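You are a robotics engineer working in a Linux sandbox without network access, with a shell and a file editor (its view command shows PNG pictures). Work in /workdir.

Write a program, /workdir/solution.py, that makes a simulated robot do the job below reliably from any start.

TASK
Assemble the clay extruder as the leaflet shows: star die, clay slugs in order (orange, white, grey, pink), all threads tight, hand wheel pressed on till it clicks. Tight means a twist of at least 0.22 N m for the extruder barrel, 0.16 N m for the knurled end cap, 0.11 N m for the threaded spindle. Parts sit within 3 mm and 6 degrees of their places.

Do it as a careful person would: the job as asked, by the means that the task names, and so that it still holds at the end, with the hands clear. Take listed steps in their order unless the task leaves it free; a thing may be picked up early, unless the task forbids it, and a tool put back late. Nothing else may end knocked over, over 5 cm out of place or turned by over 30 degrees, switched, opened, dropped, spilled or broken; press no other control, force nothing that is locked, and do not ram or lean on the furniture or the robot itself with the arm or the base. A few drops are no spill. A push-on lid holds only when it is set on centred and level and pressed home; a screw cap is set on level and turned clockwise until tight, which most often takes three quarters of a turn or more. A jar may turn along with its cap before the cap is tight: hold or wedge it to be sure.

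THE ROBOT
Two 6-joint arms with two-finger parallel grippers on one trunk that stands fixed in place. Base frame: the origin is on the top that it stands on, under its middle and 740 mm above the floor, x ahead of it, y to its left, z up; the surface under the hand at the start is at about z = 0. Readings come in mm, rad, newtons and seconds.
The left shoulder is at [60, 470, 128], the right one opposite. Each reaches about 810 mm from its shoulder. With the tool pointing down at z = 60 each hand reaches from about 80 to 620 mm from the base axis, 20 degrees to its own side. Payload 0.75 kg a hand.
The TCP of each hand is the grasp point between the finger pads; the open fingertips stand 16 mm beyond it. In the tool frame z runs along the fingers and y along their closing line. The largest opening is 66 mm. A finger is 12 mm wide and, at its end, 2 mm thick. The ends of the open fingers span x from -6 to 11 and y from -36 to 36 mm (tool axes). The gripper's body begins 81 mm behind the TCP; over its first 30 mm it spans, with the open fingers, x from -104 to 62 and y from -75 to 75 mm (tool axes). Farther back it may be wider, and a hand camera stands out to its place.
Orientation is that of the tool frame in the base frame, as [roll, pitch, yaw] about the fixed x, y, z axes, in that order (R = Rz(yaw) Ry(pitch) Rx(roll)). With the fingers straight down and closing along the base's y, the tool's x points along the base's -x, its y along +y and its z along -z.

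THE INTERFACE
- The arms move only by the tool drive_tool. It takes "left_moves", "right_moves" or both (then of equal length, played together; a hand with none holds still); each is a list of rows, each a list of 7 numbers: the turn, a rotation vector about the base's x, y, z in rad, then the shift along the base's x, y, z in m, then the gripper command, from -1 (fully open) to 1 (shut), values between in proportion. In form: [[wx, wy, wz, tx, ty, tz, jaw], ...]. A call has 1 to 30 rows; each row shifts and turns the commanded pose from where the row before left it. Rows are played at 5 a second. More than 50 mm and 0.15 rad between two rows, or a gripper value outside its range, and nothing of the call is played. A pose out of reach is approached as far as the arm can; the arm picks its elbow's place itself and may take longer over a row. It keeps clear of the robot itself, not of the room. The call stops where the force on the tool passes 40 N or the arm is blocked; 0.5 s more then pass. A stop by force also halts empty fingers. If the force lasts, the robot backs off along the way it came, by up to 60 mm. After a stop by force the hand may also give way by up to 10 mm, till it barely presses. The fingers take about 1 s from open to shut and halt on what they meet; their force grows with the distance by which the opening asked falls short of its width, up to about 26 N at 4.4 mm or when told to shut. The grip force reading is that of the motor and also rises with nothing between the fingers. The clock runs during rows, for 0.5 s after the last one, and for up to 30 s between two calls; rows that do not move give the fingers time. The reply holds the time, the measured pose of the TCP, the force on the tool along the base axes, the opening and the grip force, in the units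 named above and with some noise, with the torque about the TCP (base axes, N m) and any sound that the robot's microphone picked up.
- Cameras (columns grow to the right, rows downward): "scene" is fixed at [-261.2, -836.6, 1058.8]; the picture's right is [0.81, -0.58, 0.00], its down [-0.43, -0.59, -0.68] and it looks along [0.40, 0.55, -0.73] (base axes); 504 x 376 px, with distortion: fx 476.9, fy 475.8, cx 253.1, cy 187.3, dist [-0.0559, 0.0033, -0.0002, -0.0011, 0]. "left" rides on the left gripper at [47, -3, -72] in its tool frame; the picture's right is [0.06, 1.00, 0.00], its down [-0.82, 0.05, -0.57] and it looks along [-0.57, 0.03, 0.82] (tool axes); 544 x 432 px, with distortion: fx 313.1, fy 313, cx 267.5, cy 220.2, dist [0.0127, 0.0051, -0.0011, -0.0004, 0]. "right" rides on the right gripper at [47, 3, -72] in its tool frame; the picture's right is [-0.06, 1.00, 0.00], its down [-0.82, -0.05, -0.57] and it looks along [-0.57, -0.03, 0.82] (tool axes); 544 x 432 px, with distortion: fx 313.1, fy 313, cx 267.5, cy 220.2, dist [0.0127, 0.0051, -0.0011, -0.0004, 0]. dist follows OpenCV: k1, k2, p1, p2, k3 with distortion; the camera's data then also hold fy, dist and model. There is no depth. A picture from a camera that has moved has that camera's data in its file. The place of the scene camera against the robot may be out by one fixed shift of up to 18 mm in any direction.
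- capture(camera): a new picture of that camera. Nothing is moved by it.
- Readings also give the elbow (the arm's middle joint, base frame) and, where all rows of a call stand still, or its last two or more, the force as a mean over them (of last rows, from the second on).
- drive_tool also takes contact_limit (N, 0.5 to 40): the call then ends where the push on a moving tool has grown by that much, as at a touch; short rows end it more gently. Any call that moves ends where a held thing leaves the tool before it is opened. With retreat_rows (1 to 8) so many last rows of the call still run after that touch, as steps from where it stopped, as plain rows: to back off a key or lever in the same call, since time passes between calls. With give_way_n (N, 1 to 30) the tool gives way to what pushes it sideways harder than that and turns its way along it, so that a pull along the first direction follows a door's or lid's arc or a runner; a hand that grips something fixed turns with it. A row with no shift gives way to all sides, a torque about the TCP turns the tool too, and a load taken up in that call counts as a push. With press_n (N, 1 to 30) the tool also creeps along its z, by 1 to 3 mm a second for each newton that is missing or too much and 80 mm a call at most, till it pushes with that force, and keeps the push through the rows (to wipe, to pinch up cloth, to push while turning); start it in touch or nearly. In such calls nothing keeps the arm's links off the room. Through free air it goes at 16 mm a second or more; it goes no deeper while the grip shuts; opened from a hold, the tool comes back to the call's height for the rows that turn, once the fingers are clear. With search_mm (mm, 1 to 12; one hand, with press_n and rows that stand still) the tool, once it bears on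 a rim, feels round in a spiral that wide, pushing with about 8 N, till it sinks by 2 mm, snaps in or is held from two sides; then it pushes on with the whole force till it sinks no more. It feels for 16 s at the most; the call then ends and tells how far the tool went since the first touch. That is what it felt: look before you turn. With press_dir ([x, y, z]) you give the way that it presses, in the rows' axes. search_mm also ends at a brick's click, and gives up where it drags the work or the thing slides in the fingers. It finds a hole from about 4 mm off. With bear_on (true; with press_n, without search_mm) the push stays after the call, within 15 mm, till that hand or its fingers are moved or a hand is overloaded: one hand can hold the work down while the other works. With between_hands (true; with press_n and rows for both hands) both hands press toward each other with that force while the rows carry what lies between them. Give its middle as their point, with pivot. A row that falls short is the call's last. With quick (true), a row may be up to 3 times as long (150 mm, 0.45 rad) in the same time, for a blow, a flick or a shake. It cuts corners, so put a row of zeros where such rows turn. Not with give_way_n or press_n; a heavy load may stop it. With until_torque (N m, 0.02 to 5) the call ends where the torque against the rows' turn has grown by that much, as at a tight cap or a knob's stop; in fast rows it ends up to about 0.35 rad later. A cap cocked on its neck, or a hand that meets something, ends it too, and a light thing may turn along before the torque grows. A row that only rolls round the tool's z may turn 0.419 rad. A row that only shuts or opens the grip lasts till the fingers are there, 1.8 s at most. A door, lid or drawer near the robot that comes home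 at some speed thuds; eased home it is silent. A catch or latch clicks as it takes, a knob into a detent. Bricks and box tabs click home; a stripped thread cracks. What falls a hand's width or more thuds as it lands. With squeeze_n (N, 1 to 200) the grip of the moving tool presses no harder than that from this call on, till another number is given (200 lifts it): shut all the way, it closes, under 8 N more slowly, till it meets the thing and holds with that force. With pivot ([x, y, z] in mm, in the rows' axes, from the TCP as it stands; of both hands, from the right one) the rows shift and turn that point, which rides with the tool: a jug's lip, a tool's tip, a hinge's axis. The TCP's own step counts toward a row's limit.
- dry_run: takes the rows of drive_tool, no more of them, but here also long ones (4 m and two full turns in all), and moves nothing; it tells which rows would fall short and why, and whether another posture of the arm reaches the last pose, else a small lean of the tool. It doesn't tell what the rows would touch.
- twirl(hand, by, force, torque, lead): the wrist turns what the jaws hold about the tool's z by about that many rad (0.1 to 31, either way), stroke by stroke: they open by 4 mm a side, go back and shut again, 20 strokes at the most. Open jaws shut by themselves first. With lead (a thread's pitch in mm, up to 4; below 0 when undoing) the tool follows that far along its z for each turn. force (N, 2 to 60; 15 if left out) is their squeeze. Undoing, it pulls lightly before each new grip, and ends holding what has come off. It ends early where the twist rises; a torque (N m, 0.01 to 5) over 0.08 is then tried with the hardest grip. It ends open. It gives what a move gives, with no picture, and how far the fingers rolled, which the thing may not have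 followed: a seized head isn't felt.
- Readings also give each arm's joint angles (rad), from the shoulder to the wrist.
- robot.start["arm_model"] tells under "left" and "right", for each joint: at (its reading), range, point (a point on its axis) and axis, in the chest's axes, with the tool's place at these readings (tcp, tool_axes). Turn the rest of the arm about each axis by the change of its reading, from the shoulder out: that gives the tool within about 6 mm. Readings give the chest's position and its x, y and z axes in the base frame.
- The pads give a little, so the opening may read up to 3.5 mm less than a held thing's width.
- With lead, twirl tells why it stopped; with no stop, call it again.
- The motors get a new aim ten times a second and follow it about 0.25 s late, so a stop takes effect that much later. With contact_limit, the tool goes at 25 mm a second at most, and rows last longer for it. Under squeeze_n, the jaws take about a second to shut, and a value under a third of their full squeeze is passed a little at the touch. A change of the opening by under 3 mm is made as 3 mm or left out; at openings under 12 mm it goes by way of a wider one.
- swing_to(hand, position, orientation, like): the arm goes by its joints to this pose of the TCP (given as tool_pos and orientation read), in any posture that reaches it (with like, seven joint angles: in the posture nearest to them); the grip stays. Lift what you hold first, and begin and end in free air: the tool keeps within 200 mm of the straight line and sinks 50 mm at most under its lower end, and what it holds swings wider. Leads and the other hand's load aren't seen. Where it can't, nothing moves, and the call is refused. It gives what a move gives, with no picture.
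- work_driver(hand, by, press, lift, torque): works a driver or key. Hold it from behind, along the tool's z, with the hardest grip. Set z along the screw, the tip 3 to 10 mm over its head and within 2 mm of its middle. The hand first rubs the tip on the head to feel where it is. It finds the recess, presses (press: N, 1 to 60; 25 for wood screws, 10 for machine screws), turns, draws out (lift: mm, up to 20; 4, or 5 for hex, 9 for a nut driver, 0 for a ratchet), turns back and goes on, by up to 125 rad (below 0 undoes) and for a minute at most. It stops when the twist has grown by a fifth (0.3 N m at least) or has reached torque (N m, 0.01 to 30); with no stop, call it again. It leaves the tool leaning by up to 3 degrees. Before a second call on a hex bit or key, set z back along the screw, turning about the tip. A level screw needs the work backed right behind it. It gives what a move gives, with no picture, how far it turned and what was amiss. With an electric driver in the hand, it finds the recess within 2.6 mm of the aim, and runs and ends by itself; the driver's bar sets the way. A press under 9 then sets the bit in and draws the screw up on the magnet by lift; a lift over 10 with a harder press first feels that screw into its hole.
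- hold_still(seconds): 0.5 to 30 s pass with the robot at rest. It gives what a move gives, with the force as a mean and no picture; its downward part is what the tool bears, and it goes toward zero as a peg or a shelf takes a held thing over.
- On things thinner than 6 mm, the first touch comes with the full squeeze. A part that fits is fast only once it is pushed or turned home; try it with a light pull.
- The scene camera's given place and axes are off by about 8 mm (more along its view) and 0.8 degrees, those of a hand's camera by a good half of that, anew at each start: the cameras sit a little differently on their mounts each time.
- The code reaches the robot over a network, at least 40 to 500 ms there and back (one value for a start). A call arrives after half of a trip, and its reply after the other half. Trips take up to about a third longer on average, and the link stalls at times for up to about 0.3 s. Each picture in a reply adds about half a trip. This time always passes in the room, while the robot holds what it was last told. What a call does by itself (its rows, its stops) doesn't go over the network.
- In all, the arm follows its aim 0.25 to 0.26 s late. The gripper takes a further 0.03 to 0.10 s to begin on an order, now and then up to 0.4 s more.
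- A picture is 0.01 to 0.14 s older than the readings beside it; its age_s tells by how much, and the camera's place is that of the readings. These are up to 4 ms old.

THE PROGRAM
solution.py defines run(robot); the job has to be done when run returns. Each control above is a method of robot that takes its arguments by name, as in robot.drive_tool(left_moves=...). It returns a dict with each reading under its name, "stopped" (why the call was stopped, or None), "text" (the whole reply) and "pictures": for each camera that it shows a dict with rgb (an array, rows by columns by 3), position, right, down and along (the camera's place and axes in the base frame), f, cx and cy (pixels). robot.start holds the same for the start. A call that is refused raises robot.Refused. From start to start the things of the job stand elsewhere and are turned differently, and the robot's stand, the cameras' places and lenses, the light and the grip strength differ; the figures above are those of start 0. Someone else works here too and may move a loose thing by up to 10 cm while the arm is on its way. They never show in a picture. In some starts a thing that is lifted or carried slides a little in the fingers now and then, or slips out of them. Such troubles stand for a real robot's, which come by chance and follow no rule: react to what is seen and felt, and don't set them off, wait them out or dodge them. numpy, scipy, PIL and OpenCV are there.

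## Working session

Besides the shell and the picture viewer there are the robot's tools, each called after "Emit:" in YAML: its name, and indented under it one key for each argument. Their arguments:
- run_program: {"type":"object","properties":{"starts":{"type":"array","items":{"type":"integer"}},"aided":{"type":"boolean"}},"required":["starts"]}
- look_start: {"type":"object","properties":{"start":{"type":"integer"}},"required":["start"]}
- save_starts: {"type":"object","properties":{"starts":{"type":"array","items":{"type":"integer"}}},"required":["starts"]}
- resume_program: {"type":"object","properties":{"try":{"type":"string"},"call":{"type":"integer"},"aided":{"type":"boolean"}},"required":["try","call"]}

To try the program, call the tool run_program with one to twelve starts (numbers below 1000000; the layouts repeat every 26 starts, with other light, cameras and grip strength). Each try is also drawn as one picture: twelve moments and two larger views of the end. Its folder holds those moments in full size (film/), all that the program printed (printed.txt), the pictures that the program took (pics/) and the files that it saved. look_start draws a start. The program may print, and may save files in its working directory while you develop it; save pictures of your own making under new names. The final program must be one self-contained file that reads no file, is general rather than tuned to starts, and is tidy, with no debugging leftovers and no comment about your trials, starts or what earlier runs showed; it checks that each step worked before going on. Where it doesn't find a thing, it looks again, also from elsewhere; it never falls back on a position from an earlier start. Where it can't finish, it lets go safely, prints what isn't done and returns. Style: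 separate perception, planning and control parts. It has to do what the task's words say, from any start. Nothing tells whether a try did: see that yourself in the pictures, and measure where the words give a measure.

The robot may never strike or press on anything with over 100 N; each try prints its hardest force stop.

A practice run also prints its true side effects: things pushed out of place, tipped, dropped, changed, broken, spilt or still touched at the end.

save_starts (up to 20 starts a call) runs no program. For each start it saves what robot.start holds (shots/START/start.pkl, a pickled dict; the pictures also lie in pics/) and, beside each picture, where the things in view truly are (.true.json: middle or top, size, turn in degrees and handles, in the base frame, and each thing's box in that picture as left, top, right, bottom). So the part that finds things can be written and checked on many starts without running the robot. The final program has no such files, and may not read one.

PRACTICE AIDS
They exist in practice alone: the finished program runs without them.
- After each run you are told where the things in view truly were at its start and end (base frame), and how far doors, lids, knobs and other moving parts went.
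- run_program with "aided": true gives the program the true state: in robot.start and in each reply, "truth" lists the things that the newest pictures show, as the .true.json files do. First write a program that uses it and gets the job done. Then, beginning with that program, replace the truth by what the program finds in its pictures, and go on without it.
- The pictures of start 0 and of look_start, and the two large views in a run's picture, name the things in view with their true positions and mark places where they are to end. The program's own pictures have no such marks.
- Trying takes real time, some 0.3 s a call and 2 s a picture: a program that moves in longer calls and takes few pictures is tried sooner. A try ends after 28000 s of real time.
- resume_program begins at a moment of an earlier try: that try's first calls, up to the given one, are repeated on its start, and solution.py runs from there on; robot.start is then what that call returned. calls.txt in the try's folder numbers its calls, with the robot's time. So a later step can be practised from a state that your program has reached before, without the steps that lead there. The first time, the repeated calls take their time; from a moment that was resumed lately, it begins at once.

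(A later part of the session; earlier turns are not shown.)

Emit:
run_program:
  starts: [0,2,5]
  aided: true

```text
start 0: the program ran to its end; ended at 128 s after 102 calls; force stops 0; side effects: none; picture: runs/008_start0/film.png
truly, at the start (base frame, mm): cast extruder stand middle [300.0, -148.0, 31.0], turned -98.0 degrees; six-sided die holder middle [240.0, 126.0, 27.0], turned -90.0 degrees; star die middle [141.0, 134.0, 9.0], turned 88.0 degrees; orange clay slug middle [144.0, -110.0, 13.0], turned -38.0 degrees; white clay slug middle [195.0, -402.0, 17.0], turned 18.0 degrees; grey clay slug middle [99.0, -22.0, 8.0], turned -73.0 degrees; pink clay slug middle [458.0, -50.0, 17.0], turned -152.0 degrees; extruder piston middle [281.0, -404.0, 18.0], turned 66.0 degrees; extruder barrel middle [342.0, 75.0, 26.0], turned 73.0 degrees; knurled end cap middle [436.0, -115.0, 21.0], turned -55.0 degrees; threaded spindle middle [397.0, -413.0, 20.0], turned -68.0 degrees; hand wheel middle [396.0, 279.0, 19.0], turned -14.0 degrees; extruder ware board middle [320.0, -35.0, 5.0], turned -90.0 degrees; spindle block middle [389.0, -305.0, 32.0], turned -90.0 degrees; clay extruder leaflet middle [594.0, -50.0, 133.0], turned -90.0 degrees; sealed red paint pot middle [616.0, -477.0, 31.0], turned -78.0 degrees
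truly, at the end (base frame, mm): cast extruder stand middle [300.0, -148.0, 31.0], turned -98.0 degrees; six-sided die holder middle [240.0, 126.0, 27.0], turned -90.0 degrees; star die middle [141.0, 134.0, 9.0], turned 88.0 degrees; orange clay slug middle [144.0, -110.0, 13.0], turned -38.0 degrees; white clay slug middle [195.0, -402.0, 17.0], turned 18.0 degrees; grey clay slug middle [99.0, -22.0, 8.0], turned -73.0 degrees; pink clay slug middle [458.0, -50.0, 17.0], turned -152.0 degrees; extruder piston middle [281.0, -404.0, 18.0], turned 66.0 degrees; extruder barrel middle [342.0, 75.0, 26.0], turned 73.0 degrees; knurled end cap middle [436.0, -115.0, 21.0], turned -55.0 degrees; threaded spindle middle [397.0, -413.0, 20.0], turned -68.0 degrees; hand wheel middle [396.0, 279.0, 19.0], turned -14.0 degrees; spindle block middle [389.0, -305.0, 32.0], turned -90.0 degrees; extruder ware board middle [320.0, -35.0, 5.0], turned -90.0 degrees; clay extruder leaflet middle [594.0, -50.0, 133.0], turned -90.0 degrees; square die middle [241.0, 291.0, 14.0], turned -90.0 degrees

start 2: the program ran to its end; ended at 166 s after 107 calls; force stops 0; side effects: none; picture: runs/008_start2/film.png
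truly, at the start (base frame, mm): cast extruder stand middle [442.0, -42.0, 31.0], turned 91.0 degrees; six-sided die holder middle [291.0, 160.0, 27.0], turned -90.0 degrees; star die middle [307.0, -50.0, 14.0], turned -29.0 degrees; orange clay slug middle [128.0, 4.0, 8.0], turned 129.0 degrees; white clay slug middle [242.0, -374.0, 17.0], turned 95.0 degrees; grey clay slug middle [124.0, -255.0, 8.0], turned -117.0 degrees; pink clay slug middle [373.0, -193.0, 17.0], turned 6.0 degrees; extruder piston middle [341.0, -240.0, 18.0], turned -90.0 degrees; extruder barrel middle [385.0, 195.0, 26.0], turned -31.0 degrees; knurled end cap middle [474.0, -170.0, 21.0], turned -115.0 degrees; threaded spindle middle [386.0, -322.0, 20.0], turned 82.0 degrees; hand wheel middle [371.0, 277.0, 19.0], turned -156.0 degrees; extruder ware board middle [371.0, 0.0, 5.0], turned -90.0 degrees; spindle block middle [441.0, -270.0, 32.0], turned -90.0 degrees; square die middle [291.0, 325.0, 14.0], turned -90.0 degrees; clay extruder leaflet middle [644.0, 0.0, 133.0], turned -90.0 degrees
truly, at the end (base frame, mm): cast extruder stand middle [442.0, -42.0, 31.0], turned 91.0 degrees; six-sided die holder middle [291.0, 160.0, 27.0], turned -90.0 degrees; star die middle [307.0, -50.0, 14.0], turned -29.0 degrees; orange clay slug middle [128.0, 4.0, 8.0], turned 129.0 degrees; white clay slug middle [242.0, -374.0, 17.0], turned 95.0 degrees; grey clay slug middle [124.0, -255.0, 8.0], turned -117.0 degrees; pink clay slug middle [373.0, -193.0, 17.0], turned 6.0 degrees; extruder piston middle [341.0, -240.0, 18.0], turned -90.0 degrees; extruder barrel middle [385.0, 195.0, 26.0], turned -31.0 degrees; knurled end cap middle [474.0, -170.0, 21.0], turned -115.0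 degrees; threaded spindle middle [386.0, -322.0, 20.0], turned 82.0 degrees; hand wheel middle [371.0, 277.0, 19.0], turned -156.0 degrees; spindle block middle [441.0, -270.0, 32.0], turned -90.0 degrees; extruder ware board middle [371.0, 0.0, 5.0], turned -90.0 degrees; square die middle [291.0, 325.0, 14.0], turned -90.0 degrees; clay extruder leaflet middle [644.0, 0.0, 133.0], turned -90.0 degrees

start 5: the program ran to its end; ended at 172 s after 99 calls; force stops 0; side effects: none; picture: runs/008_start5/film.png
truly, at the start (base frame, mm): cast extruder stand middle [351.0, -50.0, 31.0], turned -90.0 degrees; six-sided die holder middle [291.0, 110.0, 27.0], turned -90.0 degrees; star die middle [233.0, 102.0, 14.0], turned 100.0 degrees; orange clay slug middle [159.0, -120.0, 8.0], turned 34.0 degrees; white clay slug middle [233.0, -178.0, 17.0], turned 13.0 degrees; grey clay slug middle [261.0, -247.0, 17.0], turned -54.0 degrees; pink clay slug middle [476.0, -40.0, 17.0], turned -57.0 degrees; extruder piston middle [336.0, -250.0, 18.0], turned 142.0 degrees; extruder barrel middle [440.0, 57.0, 26.0], turned -155.0 degrees; knurled end cap middle [406.0, -167.0, 21.0], turned -46.0 degrees; threaded spindle middle [528.0, -297.0, 14.0], turned 40.0 degrees; hand wheel middle [484.0, 231.0, 19.0], turned -153.0 degrees; extruder ware board middle [371.0, -50.0, 5.0], turned -90.0 degrees; spindle block middle [441.0, -320.0, 32.0], turned -90.0 degrees; clay extruder leaflet middle [644.0, -50.0, 133.0], turned -90.0 degrees
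truly, at the end (base frame, mm): cast extruder stand middle [351.0, -50.0, 31.0], turned -90.0 degrees; six-sided die holder middle [291.0, 110.0, 27.0], turned -90.0 degrees; star die middle [233.0, 102.0, 14.0], turned 100.0 degrees; orange clay slug middle [159.0, -120.0, 8.0], turned 34.0 degrees; white clay slug middle [233.0, -178.0, 17.0], turned 13.0 degrees; grey clay slug middle [261.0, -247.0, 17.0], turned -54.0 degrees; pink clay slug middle [476.0, -40.0, 17.0], turned -57.0 degrees; extruder piston middle [336.0, -250.0, 18.0], turned 142.0 degrees; extruder barrel middle [440.0, 57.0, 26.0], turned -155.0 degrees; knurled end cap middle [406.0, -167.0, 21.0], turned -46.0 degrees; threaded spindle middle [528.0, -297.0, 14.0], turned 40.0 degrees; hand wheel middle [484.0, 231.0, 19.0], turned -153.0 degrees; spindle block middle [441.0, -320.0, 32.0], turned -90.0 degrees; extruder ware board middle [371.0, -50.0, 5.0], turned -90.0 degrees; clay extruder leaflet middle [644.0, -50.0, 133.0], turned -90.0 degrees; square die middle [291.0, 275.0, 14.0], turned -90.0 degrees
```

```bash
cd /workdir; cat runs/008_start0/log.txt
```

```text
0 [ 0.4 -2.3 -0.9] [-0.9 -0.8 -2. ] [-0.5 -0.7 -1.9] [-0.5 -0.8 -1.4] [ 1.3  0.9 -0.6] [ 0.2  0.4 -0.5] [-0.7  0.  -0.9] [-0.2   0.04 -0.19]
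-15 [-0.4 -0.2 14.1] [-0.4 -0.8  0.1] [-0.4 -0.3 -0.7] [ 0.   1.2 -0.4] [ 0.1  1.  -0.5] [-0.8 -1.4 -0.6] [-0.9 -0.9 -0.4] [ 0.47 -0.2   0.04]
-5 [0.8 2.1 5.1] [-0.1 -0.1 -0.2] [ 0.09 -0.02  0.15]
-5 [-0.1 -0.1  4.8] [ 0.  -0.1  0. ] [ 0.09 -0.02  0.15]
0 [ 1.3 -0.8 -3.7] [ 1.8  1.3 -2.4] [ 1.9  1.5 -3.5] [ 0.3 -0.6  0.7] [-0.9  0.3  0.9] [-0.2  1.4 -0.5] [-0.3 -1.  -1.3] [-0.04  0.1   0.1 ]
-15 [-0.5 -1.1 14.4] [0.6 0.4 5.2] [ 0.1 -0.3 -0.2] [-1.8 -0.6 -1.2] [-0.4 -1.1 -1.6] [ 0.6  0.5 -1.1] [ 0.8  0.8 -0.7] [-0.33  0.39  0.16]
-5 [-0.6 -0.7  4.3] [0.4 0.7 1.1] [-0.5 -0.7 -1. ] [-0.4 -0.5 -1. ] [-0.2 -0.1  0.1] [0.02 0.09 0.16]
-5 [-0.2 -0.1  5.1] [0.6 0.5 1.3] [ 0.6 -0.8 -0.9] [-0.2 -2.  -0.7] [-0.7 -0.   0.1] [-0.7  0.1  0.1] [ 0.7  1.7 -0.5] [-0.13 -0.07  0.04]
0 [-1.5  0.7  2.2] [ 3.   1.8 -0.8] [ 0.2  0.7 -5.4] [ 0.4 -0.6 -2.5] [ 0.5 -0.4  0.8] [-0.8 -0.   1.3] [0.8 1.5 1.1] [ 0.09 -0.02 -0.04]
-15 [-0.3 -0.3 16. ] [-0.6  0.6  1. ] [-0.4  0.2  0.4] [-0.2 -0.3  0.4] [-0.2 -0.3  0.4] [-0.1 -0.3  0.3] [-0.1 -0.3  0.3] [-0.2   0.05  0.02]
-5 [ 0.1 -0.2  4. ] [1.  0.6 1.6] [ 0.1 -0.3 -1.2] [ 0.3 -0.1 -1.3] [ 0.3 -0.1 -1.1] [-1.3 -0.2 -0.3] [ 0.3  1.  -0.1] [-0.03  0.01  0.02]
-5 [-0.1  0.1  5.1] [-0.   0.2  0.5] [ 0.06 -0.13  0.02]
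```

```bash
cd /workdir; ls; ls dev dev/src; wc -l dev/src/*.py
```

```text
dev
out
pics
runs
shots
solution.py
start0
dev:
ba.py
ba2.py
base0.py
build.py
devlog.py
e1.py
fing.py
fing2.py
fit.py
kin.py
lib.py
m.py
mont.py
sfm.py
src
stats.py
t1.py
t2.py
t3.py
t4.py
t5.py

dev/src:
10_geometry.py
20_robot.py
30_things.py
40_views.py
70_arm.py
   94 dev/src/10_geometry.py
   74 dev/src/20_robot.py
    3 dev/src/30_things.py
  216 dev/src/40_views.py
  119 dev/src/70_arm.py
  506 total
```

```bash
cd /workdir; cat dev/src/00*.py dev/src/10_geometry.py dev/src/20_robot.py dev/src/30_things.py
```

```text
"""Assembles the clay extruder with two arms and their hand cameras.

The file has four parts: models (geometry, robot, things), perception, planning and control.
Lengths are in mm, angles in rad, poses are 4 x 4 matrices in the base frame.
"""
import itertools
from dataclasses import dataclass, field

import cv2
import numpy as np
from scipy.optimize import least_squares
from scipy.spatial.transform import Rotation


class Trouble(Exception):
    """A step did not work; the message tells what was seen or felt."""


# ======================================================================================
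# Models: geometry
# ======================================================================================

DEG = np.pi / 180
UP = np.array([0.0, 0.0, 1.0])


def rot_y(a):
    c, s = np.cos(a), np.sin(a)
    return np.array([[c, 0, s], [0, 1, 0], [-s, 0, c]])


def rot_z(a):
    c, s = np.cos(a), np.sin(a)
    return np.array([[c, -s, 0], [s, c, 0], [0, 0, 1]])


def rot_vec(w):
    return cv2.Rodrigues(np.asarray(w, float))[0]


def vec_rot(R):
    return Rotation.from_matrix(R).as_rotvec()


def pose(p=(0, 0, 0), R=np.eye(3)):
    T = np.eye(4)
    T[:3, :3], T[:3, 3] = R, p
    return T


def inverse(T):
    return pose(-T[:3, :3].T @ T[:3, 3], T[:3, :3].T)


def apply(T, points):
    return np.asarray(points, float) @ T[:3, :3].T + T[:3, 3]


def shifted(T, by):
    return pose(T[:3, 3] + by, T[:3, :3])


def unit(v):
    return v / np.maximum(np.linalg.norm(v, axis=-1, keepdims=True), 1e-9)


def angle_between(a, b):
    return float(np.arccos(np.clip(unit(a) @ unit(b), -1, 1)))


def wrap(a, period=2 * np.pi):
    return (a + period / 2) % period - period / 2


def turn_onto(a, b):
    """The smallest rotation that takes direction a to direction b."""
    axis = np.cross(a, b)
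    if np.linalg.norm(axis) < 1e-6:
        axis = np.cross(a, [0.6, 0.8, 0.0])
    return rot_vec(unit(axis) * angle_between(a, b))


def yaw_of(T):
    return float(np.arctan2(T[1, 0], T[0, 0]))


def tilt_of(T):
    return angle_between(T[:3, 2], UP)


def pointing_down(yaw, lean=0.0):
    """Tool axes with the camera looking towards yaw and the fingers leaning that way."""
    return rot_z(yaw) @ rot_y(np.pi - lean)


# ======================================================================================
# Models: the robot
# ======================================================================================

SIDES = {"right": 1, "left": -1}
UPPER_ARM = np.array([60.0, 0.0, 300.0])
FOREARM, HAND = 300.0, 200.0
FULL_OPENING, FINGERTIP = 66.0, 16.0
PAD_X = 3.0  # the middle of the pads along the tool's x
# Outline of a shut finger as its camera sees it: front edge, tip and outer edge.
FINGER_OUTLINE = np.array([[-18.23, 4.61, -30], [-1.35, -0.13, 15.75], [8.78, 0.08, 16.41], [17.33, 23.12, -30]])


class Kinematics:
    """One arm's joints and its camera mount; calibration fills in offsets and mount."""

    def __init__(self, side, start):
        model = start["arm_model"][side]
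        self.mirror = SIDES[side]
        self.shoulder = np.array(start["chest position"]) + model["point"][1]
        self.limits = np.delete(np.array(model["range"]), 2, axis=0)
        self.offsets = np.zeros(6)  # true joint angles less the read ones
        roll = Rotation.from_euler("xyz", [-35.0, 0, 90 + 3.43 * self.mirror], degrees=True)
        self.mount = pose([47, 3 * self.mirror, -72], roll.as_matrix())

    def chain(self, q):
        """Elbow, wrist and tool pose at joint angles q."""
        upper = rot_z(self.mirror * q[0]) @ rot_y(q[1])
        fore = upper @ rot_y(q[2])
        tool = fore @ rot_z(self.mirror * q[3]) @ rot_y(q[4]) @ rot_z(self.mirror * q[5])
        elbow = self.shoulder + upper @ UPPER_ARM
        wrist = elbow + FOREARM * fore[:, 2]
        return elbow, wrist, pose(wrist + HAND * tool[:, 2], tool)

    def tool(self, q):
        return self.chain(q)[2]

    def joints(self, T):
        """Joint angles for a tool pose, elbow up; None if it is too far away."""
        d = T[:3, 3] - HAND * T[:3, 2] - self.shoulder
        upper, bend = np.linalg.norm(UPPER_ARM), np.arctan2(UPPER_ARM[0], UPPER_ARM[2])
        cosine = (d @ d - upper ** 2 - FOREARM ** 2) / (2 * upper * FOREARM)
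        if abs(cosine) > 1:
            return None
        knee, azimuth = np.arccos(cosine), np.arctan2(d[1], d[0])
        rise = np.arctan2(np.hypot(d[0], d[1]), d[2])
        rise -= np.arctan2(FOREARM * np.sin(knee), upper + FOREARM * np.cos(knee))
        W = (rot_z(azimuth) @ rot_y(rise + knee)).T @ T[:3, :3]
        return np.array([self.mirror * azimuth, rise - bend, knee + bend,
                         self.mirror * np.arctan2(W[1, 2], W[0, 2]), np.arccos(np.clip(W[2, 2], -1, 1)),
                         self.mirror * np.arctan2(W[2, 1], -W[2, 0])])

    def ease(self, q):
        """How far (rad) a posture is from joint limits, full stretch and a straight wrist."""
        if q is None:
            return -1.0
        to_limits = np.minimum(q - self.limits[:, 0], self.limits[:, 1] - q).min()
        return float(min(to_limits - 0.1, q[2] - 0.5, q[4] - 0.3, 2.0 - abs(q[3]), q[0] + 0.6, 1.75 - q[0]))

    def reaches(self, T):
        return self.ease(self.joints(T)) > 0

    def bearing(self, point):
        """Direction and level distance of a point from the shoulder."""
        d = np.asarray(point)[:2] - self.shoulder[:2]
        return float(np.arctan2(d[1], d[0])), float(np.hypot(*d))

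    def around_shoulder(self, azimuth, radius, height, turn=0.0, lean=0.0):
        """A tool pose given in polar terms; angles count towards the other arm."""
        azimuth, turn = self.mirror * azimuth, self.mirror * turn
        p = self.shoulder[:2] + radius * np.array([np.cos(azimuth), np.sin(azimuth)])
        return pose([*p, height], pointing_down(azimuth + turn, lean))


BOARD = np.array([330.0, 880.0, 9.0])
cat: 'dev/src/00*.py': No such file or directory
```

```bash
cd /workdir; cat dev/src/40_views.py dev/src/70_arm.py dev/devlog.py dev/e1.py dev/build.py dev/m.py
```

```text
# ======================================================================================
# Perception: pictures and self-calibration
# ======================================================================================


def sample(image, uv):
    """Bilinear lookup at pixel places of any shape."""
    flat = np.asarray(uv, np.float32).reshape(-1, 2)
    rows = np.resize(flat, (-(-len(flat) // 1024), 1024, 2))
    values = cv2.remap(image, rows, None, cv2.INTER_LINEAR, borderMode=cv2.BORDER_REPLICATE)
    return values.reshape(-1, *image.shape[2:])[:len(flat)].reshape(*np.shape(uv)[:-1], *image.shape[2:])


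def ground_grid(x_range, y_range, step, z):
    x, y = np.meshgrid(np.arange(*x_range, step), np.arange(*y_range, step), indexing="ij")
    return np.stack([x, y, np.full(x.shape, z)], -1).astype(np.float32)


class View:
    """A picture of a hand camera with the posture that it was taken from."""

    def __init__(self, picture, kin, read_joints, opening):
        self.rgb = np.ascontiguousarray(picture["rgb"])
        self.focal = np.array([picture["f"], picture.get("fy", picture["f"])])
        self.middle = np.array([picture["cx"], picture["cy"]]) - 0.5
        self.dist = np.array(picture.get("dist", np.zeros(5)), float)
        self.kin, self.read_joints, self.opening = kin, read_joints, opening
        self.smooth = cv2.GaussianBlur(self.rgb.astype(np.float32), (0, 0), 0.8)
        self.place()

    def place(self):
        """Takes over the arm's present calibration and masks the fingers."""
        self.tool = self.kin.tool(self.read_joints + self.kin.offsets)
        self.camera = self.tool @ self.kin.mount
        self.eye = self.camera[:3, 3]
        self.open_area = np.ones(self.rgb.shape[:2], np.uint8)
        front, tip_front, tip_back, back = FINGER_OUTLINE
        outline = np.array([front + 0.7 * (front - tip_front), tip_front, tip_back, back,
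                            back + [0, 90, 0], front + [-12, 90, -30]]) + [0, self.opening / 2, 0]
        for side in (1, -1):
            corners = self.project(apply(self.tool, outline * [1, side, 1]), distorted=False)
            cv2.fillPoly(self.open_area, [np.round(corners).astype(np.int32)], 0)
        self.open_area = cv2.erode(self.open_area, np.ones((7, 7)), borderValue=0)

    def project(self, points, camera=None, distorted=True):
        camera = self.camera if camera is None else camera
        local = (points - camera[:3, 3]) @ camera[:3, :3]
        xy = local[..., :2] / np.maximum(local[..., 2:], 1e-3)
        if distorted:
            xy = np.clip(xy, -3, 3)
            x, y = xy[..., 0], xy[..., 1]
            k1, k2, p1, p2, _ = self.dist
            r = x * x + y * y
            gain = 1 + r * (k1 + k2 * r)
            xy = np.stack([x * gain + 2 * p1 * x * y + p2 * (r + 2 * x * x),
                           y * gain + 2 * p2 * x * y + p1 * (r + 2 * y * y)], -1)
        return xy * self.focal + self.middle

    def directions(self, uv):
        """Unit rays through pixels, in the camera's own axes."""
        K = np.array([[self.focal[0], 0, self.middle[0]], [0, self.focal[1], self.middle[1]], [0, 0, 1]])
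        xy = cv2.undistortPoints(np.asarray(uv, float).reshape(-1, 1, 2), K, self.dist).reshape(-1, 2)
        return unit(np.c_[xy, np.ones(len(xy))])

    def shows(self, uv):
        return sample(self.open_area, uv) > 0


def finger_edges(view, mount):
    """Pixels along both fingers' outlines and the outward normals there."""
    points, ahead, signs = [], [], []
    for side in (1, -1):
        outline = (FINGER_OUTLINE + [0, view.opening / 2, 0]) * [1, side, 1]
        for a, b, steps in ((0, 1, np.linspace(0.1, 0.95, 24)), (1, 2, np.linspace(0.2, 0.8, 6)),
                            (2, 3, np.linspace(0.05, 0.7, 16))):
            points.append(outline[a] + steps[:, None] * (outline[b] - outline[a]))
            ahead.append(points[-1] + unit(outline[b] - outline[a]))
            signs += [side] * len(steps)
    uv = view.project(np.vstack(points), mount)
    along = unit(view.project(np.vstack(ahead), mount) - uv)
    return uv, np.c_[along[:, 1], -along[:, 0]] * np.array(signs)[:, None]


def peak_offset(before, at, after):
    """Where a parabola through three samples peaks, from the middle one."""
    return np.clip(0.5 * (before - after) / np.minimum(before - 2 * at + after, -1e-9), -1, 1)


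def find_fingers(views):
    """Locates the fingers in one hand's pictures: a first mount and their outline's pixels."""
    view = views[0]
    image = np.median([v.smooth.mean(2) for v in views], axis=0).astype(np.float32)
    logs = np.log(image + 10)

    def contrast(mount, gap):
        uv, normal = finger_edges(view, mount)
        return np.minimum(sample(logs, uv + gap * normal) - sample(logs, uv - gap * normal), 0.8).sum()

    mount = view.kin.mount
    for steps, gap in (((np.arange(-10, 11, 2), np.arange(-10, 11, 2), np.arange(-18, 19, 3)), 6),
                       ((np.arange(-2, 2.1, 0.7), np.arange(-2, 2.1, 0.7), np.arange(-4, 4.1, 1)), 2.5)):
        mount = max((mount @ pose(d) for d in itertools.product(*steps)), key=lambda m: contrast(m, gap))
    uv, normal = finger_edges(view, mount)
    reach = np.arange(-6, 6.1, 0.5)
    slope = np.gradient(sample(image, uv[:, None] + reach[:, None] * normal[:, None]), axis=1)
    slope = cv2.GaussianBlur(slope, (5, 1), 1.0)
    best, rows = 1 + slope[:, 1:-1].argmax(1), np.arange(len(uv))
    fine = peak_offset(slope[rows, best - 1], slope[rows, best], slope[rows, best + 1])
    edge = uv + (reach[best] + 0.5 * fine)[:, None] * normal
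    inside = np.all((edge > 6) & (edge < np.array(image.shape[::-1]) - 7), axis=1)
    return mount, edge, inside & (slope[rows, best] > 1)


def track_grain(views, search):
    """Follows specks of the table from picture to picture: rows of view, track, u, v."""
    step, half = 0.8, 14
    grid = ground_grid((60, 640), (-560, 520), step, BOARD[2])
    flats = []
    for view in views:
        uv = view.project(grid).astype(np.float32)
        r, g, b = cv2.split(cv2.GaussianBlur(view.smooth, (0, 0), 2))
        wood = cv2.morphologyEx(((r > 1.06 * g) & (g > 1.04 * b)).astype(np.uint8), cv2.MORPH_CLOSE, np.ones((9, 9)))
        usable = cv2.remap(wood * view.open_area, uv, None, cv2.INTER_NEAREST)
        usable[np.linalg.norm(grid - view.eye, axis=-1) > 500] = 0
        flat = cv2.remap(np.log(view.rgb.mean(2, dtype=np.float32) + 10), uv, None, cv2.INTER_CUBIC)
        flats.append((cv2.GaussianBlur(flat, (0, 0), 1.0) - cv2.GaussianBlur(flat, (0, 0), 5),
                      cv2.erode(usable, np.ones((25, 25)), borderValue=0)))
    rows, count, span = [], 0, half + int(search / step)
    for i, (flat, usable) in enumerate(flats):
        specks = cv2.goodFeaturesToTrack(flat, 70, 0.03, 18, mask=usable, blockSize=7)
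        for col, row in [] if specks is None else specks.reshape(-1, 2).astype(int):
            patch = flat[row - half:row + half + 1, col - half:col + half + 1]
            if patch.shape != (2 * half + 1,) * 2:
                continue
            seen = [(i, grid[row, col])]
            for j, (other, other_usable) in enumerate(flats):
                if j == i or not other_usable[row, col]:
                    continue
                top, left = max(0, row - span), max(0, col - span)
                match = cv2.matchTemplate(other[top:row + span + 1, left:col + span + 1], patch, cv2.TM_CCOEFF_NORMED)
                r, c = np.unravel_index(match.argmax(), match.shape)
                rivals = match.copy()
                rivals[max(0, r - 4):r + 5, max(0, c - 4):c + 5] = 0
                if (match[r, c] > max(0.72, rivals.max() + 0.1) and 0 < r < len(match) - 1
                        and 0 < c < match.shape[1] - 1 and other_usable[top + r + half, left + c + half]):
                    fine = [peak_offset(*match[r - 1:r + 2, c]), peak_offset(*match[r, c - 1:c + 2]), 0]
                    seen.append((j, grid[top + r + half, left + c + half] + step * np.array(fine)))
            if len(seen) > 1:
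                rows += [(j, count, *views[j].project(place)) for j, place in seen]
                count += 1
    return np.array(rows).reshape(-1, 4)


def calibrate(views):
    """Fits both arms' joint offsets and camera mounts to the fingers and the table's grain.

    Returns the tracked specks of the table in the base frame.
    """
    arms = list({id(v.kin): v.kin for v in views}.values())
    arm_of = [arms.index(v.kin) for v in views]
    fingers = []
    for kin in arms:
        own = [v for v in views if v.kin is kin]
        kin.mount, edge, good = find_fingers(own)
        fingers.append((own[0], kin.mount, edge, good))
    spread = np.tile(np.r_[np.array([0.3, 0.3, 0.3, 3, 3, 3]) * DEG, 5, 5, 5, np.full(3, 0.4 * DEG)], len(arms))

    def unpack(x):
        x = (x * spread).reshape(-1, 12)
        return x[:, :6], [f[1] @ pose(d[6:9], rot_vec(d[9:])) for f, d in zip(fingers, x)]

    def intersect(x, levels, trust):
        offsets, mounts = unpack(x)
        cameras = np.array([v.kin.tool(v.read_joints + offsets[a]) @ mounts[a] for v, a in zip(views, arm_of)])
        rays, eyes = np.einsum("nij,nj->ni", cameras[seen_in, :3, :3], local), cameras[seen_in, :3, 3]
        across = np.eye(3) - rays[:, :, None] * rays[:, None, :]
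        A, b = np.add.reduceat(across, first), np.add.reduceat(np.einsum("nij,nj->ni", across, eyes), first)
        A[:, 2, 2] += trust ** 2
        b[:, 2] += trust ** 2 * levels
        points = np.linalg.solve(A, b[..., None])[..., 0]
        return points, np.einsum("nij,nj->ni", across, points[track] - eyes)

    def errors(x, levels, trust):
        points, misses = intersect(x, levels, trust)
        outlines = []
        for (view, _, edge, good), mount in zip(fingers, unpack(x)[1]):
            uv, normal = finger_edges(view, mount)
            outlines.append(((uv - edge) * normal).sum(1)[good])
        return np.concatenate([misses.ravel(), trust * (points[:, 2] - levels), *outlines, 0.5 * x])

    x = np.zeros(len(spread))
    for search, scales in ((45, (8, 2, 0.6)), (12, (0.4,))):
        for view in views:
            view.place()
        rows = track_grain(views, search)
        if len(rows) < 150:
            raise Trouble("the table shows too little grain to calibrate the cameras")
        seen_in, track = rows[:, 0].astype(int), rows[:, 1].astype(int)
        first = np.flatnonzero(np.diff(track, prepend=-1))
        local = np.vstack([views[j].directions(uv) for j, uv in zip(seen_in, rows[:, 2:])])
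        levels, trust = np.full(len(first), BOARD[2] * 0.7), np.full(len(first), 0.05)
        for scale in scales:
            x = least_squares(errors, x, loss="cauchy", f_scale=scale, max_nfev=12, args=(levels, trust)).x
        points, misses = intersect(x, levels, trust)
        levels = np.where(points[:, 2] > BOARD[2] / 2, BOARD[2], 0.0)
        sure = (np.abs(points[:, 2] - levels) < 3) & (np.maximum.reduceat(np.abs(misses).max(1), first) < 1)
        x = least_squares(errors, x, loss="cauchy", f_scale=0.4, max_nfev=12, args=(levels, np.where(sure, 0.5, 0.02))).x
        for kin, offsets, mount in zip(arms, *unpack(x)):
            kin.offsets, kin.mount = offsets, mount
    for view in views:
        view.place()
    if sure.mean() < 0.5:
        raise Trouble("the pictures of the table do not agree with each other")
    return points[sure]


# ======================================================================================
# Control: one arm
# ======================================================================================

# How far a joint's aim must lead it before friction lets it go.
DEAD_BAND = np.array([0.28, 0.55, 0.35, 0.10, 0.10, 0.28]) * DEG
OPEN, SHUT = -1.0, 1.0


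class Arm:
    """Moves one arm in calibrated coordinates and makes up for its joints' friction."""

    def __init__(self, robot, side):
        self.robot, self.side = robot, side
        self.kin = Kinematics(side, robot.start)
        self.jaw = OPEN
        self.take(robot.start)
        self.aim = self.read_joints.copy()

    def take(self, reply):
        self.reply = reply
        R = Rotation.from_euler("xyz", reply[self.side + "_orientation"]).as_matrix()
        read = np.delete(reply[self.side + "_joint angles"], 2)
        from_pose = self.kin.joints(pose(reply[self.side + "_tool_pos"], R))
        agree = from_pose is not None and np.abs(from_pose - read).max() < 0.02
        self.read_joints = from_pose if agree else read
        return reply

    @property
    def joints(self):
        return self.read_joints + self.kin.offsets

    @property
    def tool(self):
        return self.kin.tool(self.joints)

    @property
    def opening(self):
        return self.reply[self.side + "_gripper_width"]

    @property
    def force(self):
        return np.array(self.reply[self.side + "_force"])

    def send(self, rows, **options):
        rows = [[float(x) for x in row] for row in rows]
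        return self.take(self.robot.drive_tool(**{self.side + "_moves": rows}, **options))

    def still(self, count=1, **options):
        return self.send([[0] * 6 + [self.jaw]] * count, **options)

    def resync(self):
        """In free air the aim lies within the dead band of where the joints are."""
        self.aim = self.read_joints + np.clip(self.aim - self.read_joints, -DEAD_BAND, DEAD_BAND)

    def play(self, aims, rest=0, **options):
        """Plays one row for each aim (read joint angles), then rest rows that stand still."""
        poses = [self.kin.tool(q) for q in [self.aim, *aims]]
        rows = [[*vec_rot(b[:3, :3] @ a[:3, :3].T), *(b[:3, 3] - a[:3, 3]) / 1000, self.jaw]
                for a, b in zip(poses, poses[1:])] + [[0] * 6 + [self.jaw]] * rest
        self.aim = np.array(aims[-1])
        for i in range(0, len(rows), 30):
            if self.send(rows[i:i + 30], **options)["stopped"]:
                self.aim = self.read_joints.copy()
                break
        return self.reply["stopped"]

    def follow(self, path, pace=45.0, rest=0, **options):
        """Runs along a list of true postures, starting and ending gently; pace is mm a row."""
        corners = np.array([self.aim, *(np.array(path) - self.kin.offsets)])
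        corners[-1] += DEAD_BAND * np.clip((corners[-1] - corners[-2]) / DEAD_BAND, -1, 1) * 0.5
        dense = np.vstack([np.linspace(a, b, 2 + int(np.abs(b - a).max() / 0.03))[1:] for a, b in zip(corners, corners[1:])])
        dense = np.vstack([self.aim, dense])
        poses = np.array([self.kin.tool(q) for q in dense])
        shifts = np.linalg.norm(np.diff(poses[:, :3, 3], axis=0), axis=1)
        turns = np.linalg.norm(vec_rot(poses[1:, :3, :3] @ poses[:-1, :3, :3].transpose(0, 2, 1)), axis=1)
        effort = np.r_[0, np.cumsum(np.maximum(shifts / pace, turns / 0.135) + 1e-9)]
        count = int(effort[-1] + 2.0)
        speeds = np.minimum(1, 0.45 * (1 + np.minimum(np.arange(count + 1), np.arange(count + 1)[::-1])))
        marks = np.cumsum(speeds) / speeds.sum() * effort[-1]
        return self.play(np.array([np.interp(marks, effort, q) for q in dense.T]).T, rest, **options)

    def posture(self, T):
        q = self.kin.joints(T)
        if q is None or np.any(q < self.kin.limits[:, 0]) or np.any(q > self.kin.limits[:, 1]):
            raise Trouble(f"the {self.side} arm cannot reach {np.round(T[:3, 3])}")
        return q

    def settle(self, T, within=1.0, beyond=0.0, tries=8):
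        """Brings the point that lies beyond the TCP to its place in T, to within so many mm.

        The big joints stick, so they are only moved while they are well off; the wrist does the rest.
        """
        goal, point = self.posture(T), np.array([0, 0, beyond])
        for attempt in range(tries + 1):
            self.resync()
            q, now = self.joints, self.tool
            miss = (apply(T, point) - apply(now, point)) @ T[:3, :3]
            turn = vec_rot(now[:3, :3].T @ T[:3, :3])
            if attempt == tries or (np.hypot(*miss[:2]) < within and abs(miss[2]) < 0.6 + within
                                    and np.abs(turn).max() < (0.5 + within / 2) * DEG):
                return float(np.linalg.norm(miss))
            step = goal - q
            step[:3] *= np.abs(step[:3]) > (0.08 + 0.04 * within) * DEG
            held = q + step
            wrist = self.kin.chain(held)[1]
            swing = turn_onto(T[:3, 2], apply(T, point) - wrist)
            step[3:] = self.posture(pose(wrist + HAND * swing @ T[:3, 2], swing @ T[:3, :3]))[3:] - q[3:]
            step[3:] *= np.abs(step[3:]) > np.array([0.05, 0.05, 0.25]) * DEG
            aim = np.where(step != 0, self.read_joints + step + 0.85 * DEAD_BAND * np.sign(step),
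                           self.read_joints + 0.4 * (self.aim - self.read_joints))
            count = 2 + int(np.abs(aim - self.aim).max() / 0.02)
            self.play(np.linspace(self.aim, aim, count + 1)[1:])

    def look(self):
        picture = self.robot.capture(camera=self.side)["pictures"][self.side]
        return View(picture, self.kin, self.read_joints, self.opening)

import pickle, os, sys, time
np.set_printoptions(precision=2,suppress=True,linewidth=200)
_LOG=open('log.txt','a')
def L(*a): print(*a,file=_LOG,flush=True)
SURVEY=[(0, 300, 250, 30, -15), (20, 300, 250, -30, -15), (20, 360, 250, 60, -30), (40, 420, 250, 60, -15), (40, 470, 250, 60, 0), (70, 300, 250, 30, -15), (70, 240, 250, 0, -15), (60, 360, 250, -60, -30)]
def run(robot):
    arms={s:Arm(robot,s) for s in SIDES}; views=[]; out=[]
    for a in arms.values(): a.follow([a.posture(a.kin.around_shoulder(0,280,260))]); a.resync()
    for a in arms.values():
        for az,r,z,t,l in SURVEY:
            a.follow([a.posture(a.kin.around_shoulder(az*DEG,r,z,t*DEG,l*DEG))],rest=2); a.resync()
            if a.reply['stopped']: print(a.reply['stopped'])
            pic=robot.capture(camera=a.side); out.append((a.side,pic['pictures'][a.side],a.read_joints,a.opening,pic.get('truth')))
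        a.follow([a.posture(a.kin.around_shoulder(0,280,260))]); a.resync()
    pickle.dump((robot.start,out),open('survey.pkl','wb'))
    a=arms['right']; rng=np.random.default_rng(0)
    for i in range(3):
        T=a.kin.around_shoulder(rng.uniform(20,60)*DEG,rng.uniform(330,450),rng.uniform(130,220),rng.uniform(-1,1))
        a.follow([a.posture(T)])
        for dz in (0,-15,-5,-5):
            T=shifted(T,[0,0,dz]); es=[]
            for k in range(7):
                es.append(a.tool[:3,3]-T[:3,3]); t0=a.reply['time_s']; a.settle(T,0.3,tries=1)
                if a.reply['time_s']==t0: break
            L(dz,*[np.round(e,1) for e in es],np.degrees(vec_rot(a.tool[:3,:3]@T[:3,:3].T)))
import sys,glob
# build.py [dev file ...] : concatenates the sources (and dev extras) into solution.py
txt=''.join(open(f).read() for f in sorted(glob.glob('/workdir/dev/src/*.py')))
open('/workdir/dev/lib.py','w').write(txt)
for f in sys.argv[1:]: txt+='\n\n'+open(f).read()
open('/workdir/solution.py','w').write(txt)
import sys,cv2,numpy as np
# usage: m.py out cols scale files...
out,cols,sc=sys.argv[1],int(sys.argv[2]),float(sys.argv[3])
ims=[]
for f in sys.argv[4:]:
    rot=f.endswith('@'); f=f.rstrip('@')
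    im=cv2.imread(f)
    if rot: im=im[::-1,::-1].copy()
    im=cv2.resize(im,None,fx=sc,fy=sc,interpolation=cv2.INTER_CUBIC if sc>1 else cv2.INTER_AREA)
    cv2.putText(im,'/'.join(f.split('/')[-1:]),(5,15),0,0.5,(0,255,255),1)
    ims.append(im)
H=max(i.shape[0] for i in ims);W=max(i.shape[1] for i in ims)
ims=[np.pad(i,((0,H-i.shape[0]),(0,W-i.shape[1]),(0,0))) for i in ims]
while len(ims)%cols: ims.append(np.zeros_like(ims[0]))
cv2.imwrite(out,np.vstack([np.hstack(ims[i:i+cols]) for i in range(0,len(ims),cols)]))
```

View /workdir/start0/pics/000_scene.png

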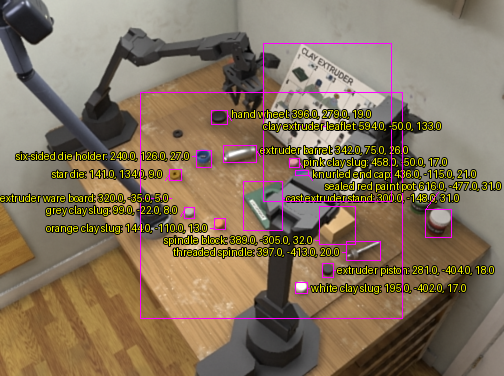

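```bash
cd /workdir; ls runs runs/008_start0 runs/004_start0/pics out shots/0 shots/0/pics; cat shots/0/pics/*scene.true.json | head -c 5000
```

```text
out:
a.png
b.png
ba_005_start1.pkl
ba_005_start4.pkl
ba_005_start7.pkl
c.png
fcams.pkl
fm_left.png
fm_right.png
scenes0.png
scenes18.png
scenes9.png
tracks_005_start1.pkl
tracks_005_start4.pkl
tracks_005_start7.pkl

runs:
003_start0
004_start0
005_start1
005_start4
005_start7
006_start14
007_start14
008_start0
008_start2
008_start5

runs/004_start0/pics:
000_left.json
000_left.png
000_right.json
000_right.png
000_scene.json
000_scene.png
003_right.json
003_right.png
006_right.json
006_right.png
008_right.json
008_right.png
010_right.json
010_right.png
012_right.json
012_right.png
017_right.json
017_right.png
020_right.json
020_right.png
023_right.json
023_right.png
027_right.json
027_right.png
030_left.json
030_left.png
033_left.json
033_left.png
035_left.json
035_left.png
038_left.json
038_left.png
040_left.json
040_left.png
043_left.json
043_left.png

runs/008_start0:
calls.txt
film
film.png
log.txt
pics
printed.txt
solution.py
survey.pkl

shots/0:
pics
start.pkl

shots/0/pics:
000_left.json
000_left.png
000_left.true.json
000_right.json
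000_right.png
000_right.true.json
000_scene.json
000_scene.png
000_scene.true.json
{"time_s": 0.0, "things": [{"name": "cast extruder stand", "centre": [300.0, -148.0, 31.0], "size": [140.0, 120.0, 44.0], "yaw": -98.0, "tilt": 0, "foot_top_z": [9.0, 53.0], "box": [243, 181, 282, 230]}, {"name": "six-sided die holder", "centre": [240.0, 126.0, 27.0], "size": [44.0, 46.0, 35.0], "yaw": -90.0, "tilt": 0, "foot_top_z": [9.0, 44.0], "box": [196, 150, 211, 167]}, {"name": "star die", "centre": [141.0, 134.0, 9.0], "size": [34.0, 34.0, 9.0], "yaw": 88.0, "tilt": 18, "foot_top_z": [0.0, 19.0], "box": [169, 169, 181, 180]}, {"name": "orange clay slug", "centre": [144.0, -110.0, 13.0], "size": [27.0, 27.0, 16.0], "yaw": -38.0, "tilt": 27, "foot_top_z": [-3.0, 28.0], "box": [214, 218, 225, 229]}, {"name": "white clay slug", "centre": [195.0, -402.0, 17.0], "size": [27.0, 27.0, 16.0], "yaw": 18.0, "tilt": 0, "foot_top_z": [9.0, 25.0], "box": [295, 282, 307, 293]}, {"name": "grey clay slug", "centre": [99.0, -22.0, 8.0], "size": [27.0, 27.0, 16.0], "yaw": -73.0, "tilt": 0, "foot_top_z": [0.0, 16.0], "box": [184, 207, 194, 218]}, {"name": "pink clay slug", "centre": [458.0, -50.0, 17.0], "size": [27.0, 27.0, 16.0], "yaw": -152.0, "tilt": 0, "foot_top_z": [9.0, 25.0], "box": [289, 158, 299, 167]}, {"name": "extruder piston", "centre": [281.0, -404.0, 18.0], "size": [28.0, 28.0, 18.0], "yaw": 66.0, "tilt": 0, "foot_top_z": [9.0, 27.0], "box": [322, 263, 333, 277]}, {"name": "extruder barrel", "centre": [342.0, 75.0, 26.0], "size": [34.0, 34.0, 95.0], "yaw": 73.0, "tilt": 90, "foot_top_z": [7.0, 45.0], "box": [223, 145, 256, 162]}, {"name": "knurled end cap", "centre": [436.0, -115.0, 21.0], "size": [45.0, 45.0, 23.0], "yaw": -55.0, "tilt": 0, "foot_top_z": [9.0, 32.0], "box": [295, 170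, 308, 175]}, {"name": "threaded spindle", "centre": [397.0, -413.0, 20.0], "size": [28.0, 28.0, 108.0], "yaw": -68.0, "tilt": 84, "foot_top_z": [-3.0, 42.0], "box": [346, 241, 380, 260]}, {"name": "hand wheel", "centre": [396.0, 279.0, 19.0], "size": [54.0, 54.0, 19.0], "yaw": -14.0, "tilt": 0, "foot_top_z": [9.0, 28.0], "box": [211, 110, 227, 124]}, {"name": "extruder ware board", "centre": [320.0, -35.0, 5.0], "size": [880.0, 330.0, 9.0], "yaw": -90.0, "tilt": 0, "foot_top_z": [0.0, 9.0], "box": [140, 92, 402, 318]}, {"name": "spindle block", "centre": [389.0, -305.0, 32.0], "size": [80.0, 80.0, 45.0], "yaw": -90.0, "tilt": 0, "foot_top_z": [9.0, 54.0], "box": [319, 206, 355, 244]}, {"name": "clay extruder leaflet", "centre": [594.0, -50.0, 133.0], "size": [420.0, 193.0, 265.0], "yaw": -90.0, "tilt": 0, "foot_top_z": [0.0, 265.0], "box": [263, 43, 391, 201]}, {"name": "sealed red paint pot", "centre": [616.0, -477.0, 31.0], "size": [52.0, 52.0, 62.0], "yaw": -78.0, "tilt": 0, "foot_top_z": [0.0, 62.0], "box": [425, 209, 451, 237]}]}
```

```bash
cd /workdir; P=runs/004_start0/pics; python3 dev/m.py out/a.png 3 1 $P/003_right.png@ $P/006_right.png@ $P/008_right.png@ $P/010_right.png@ $P/012_right.png@ $P/017_right.png@; python3 dev/m.py out/b.png 3 1 $P/020_right.png@ $P/023_right.png@ $P/030_left.png@ $P/033_left.png@ $P/035_left.png@ $P/038_left.png@
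```

```text
(no output)
```

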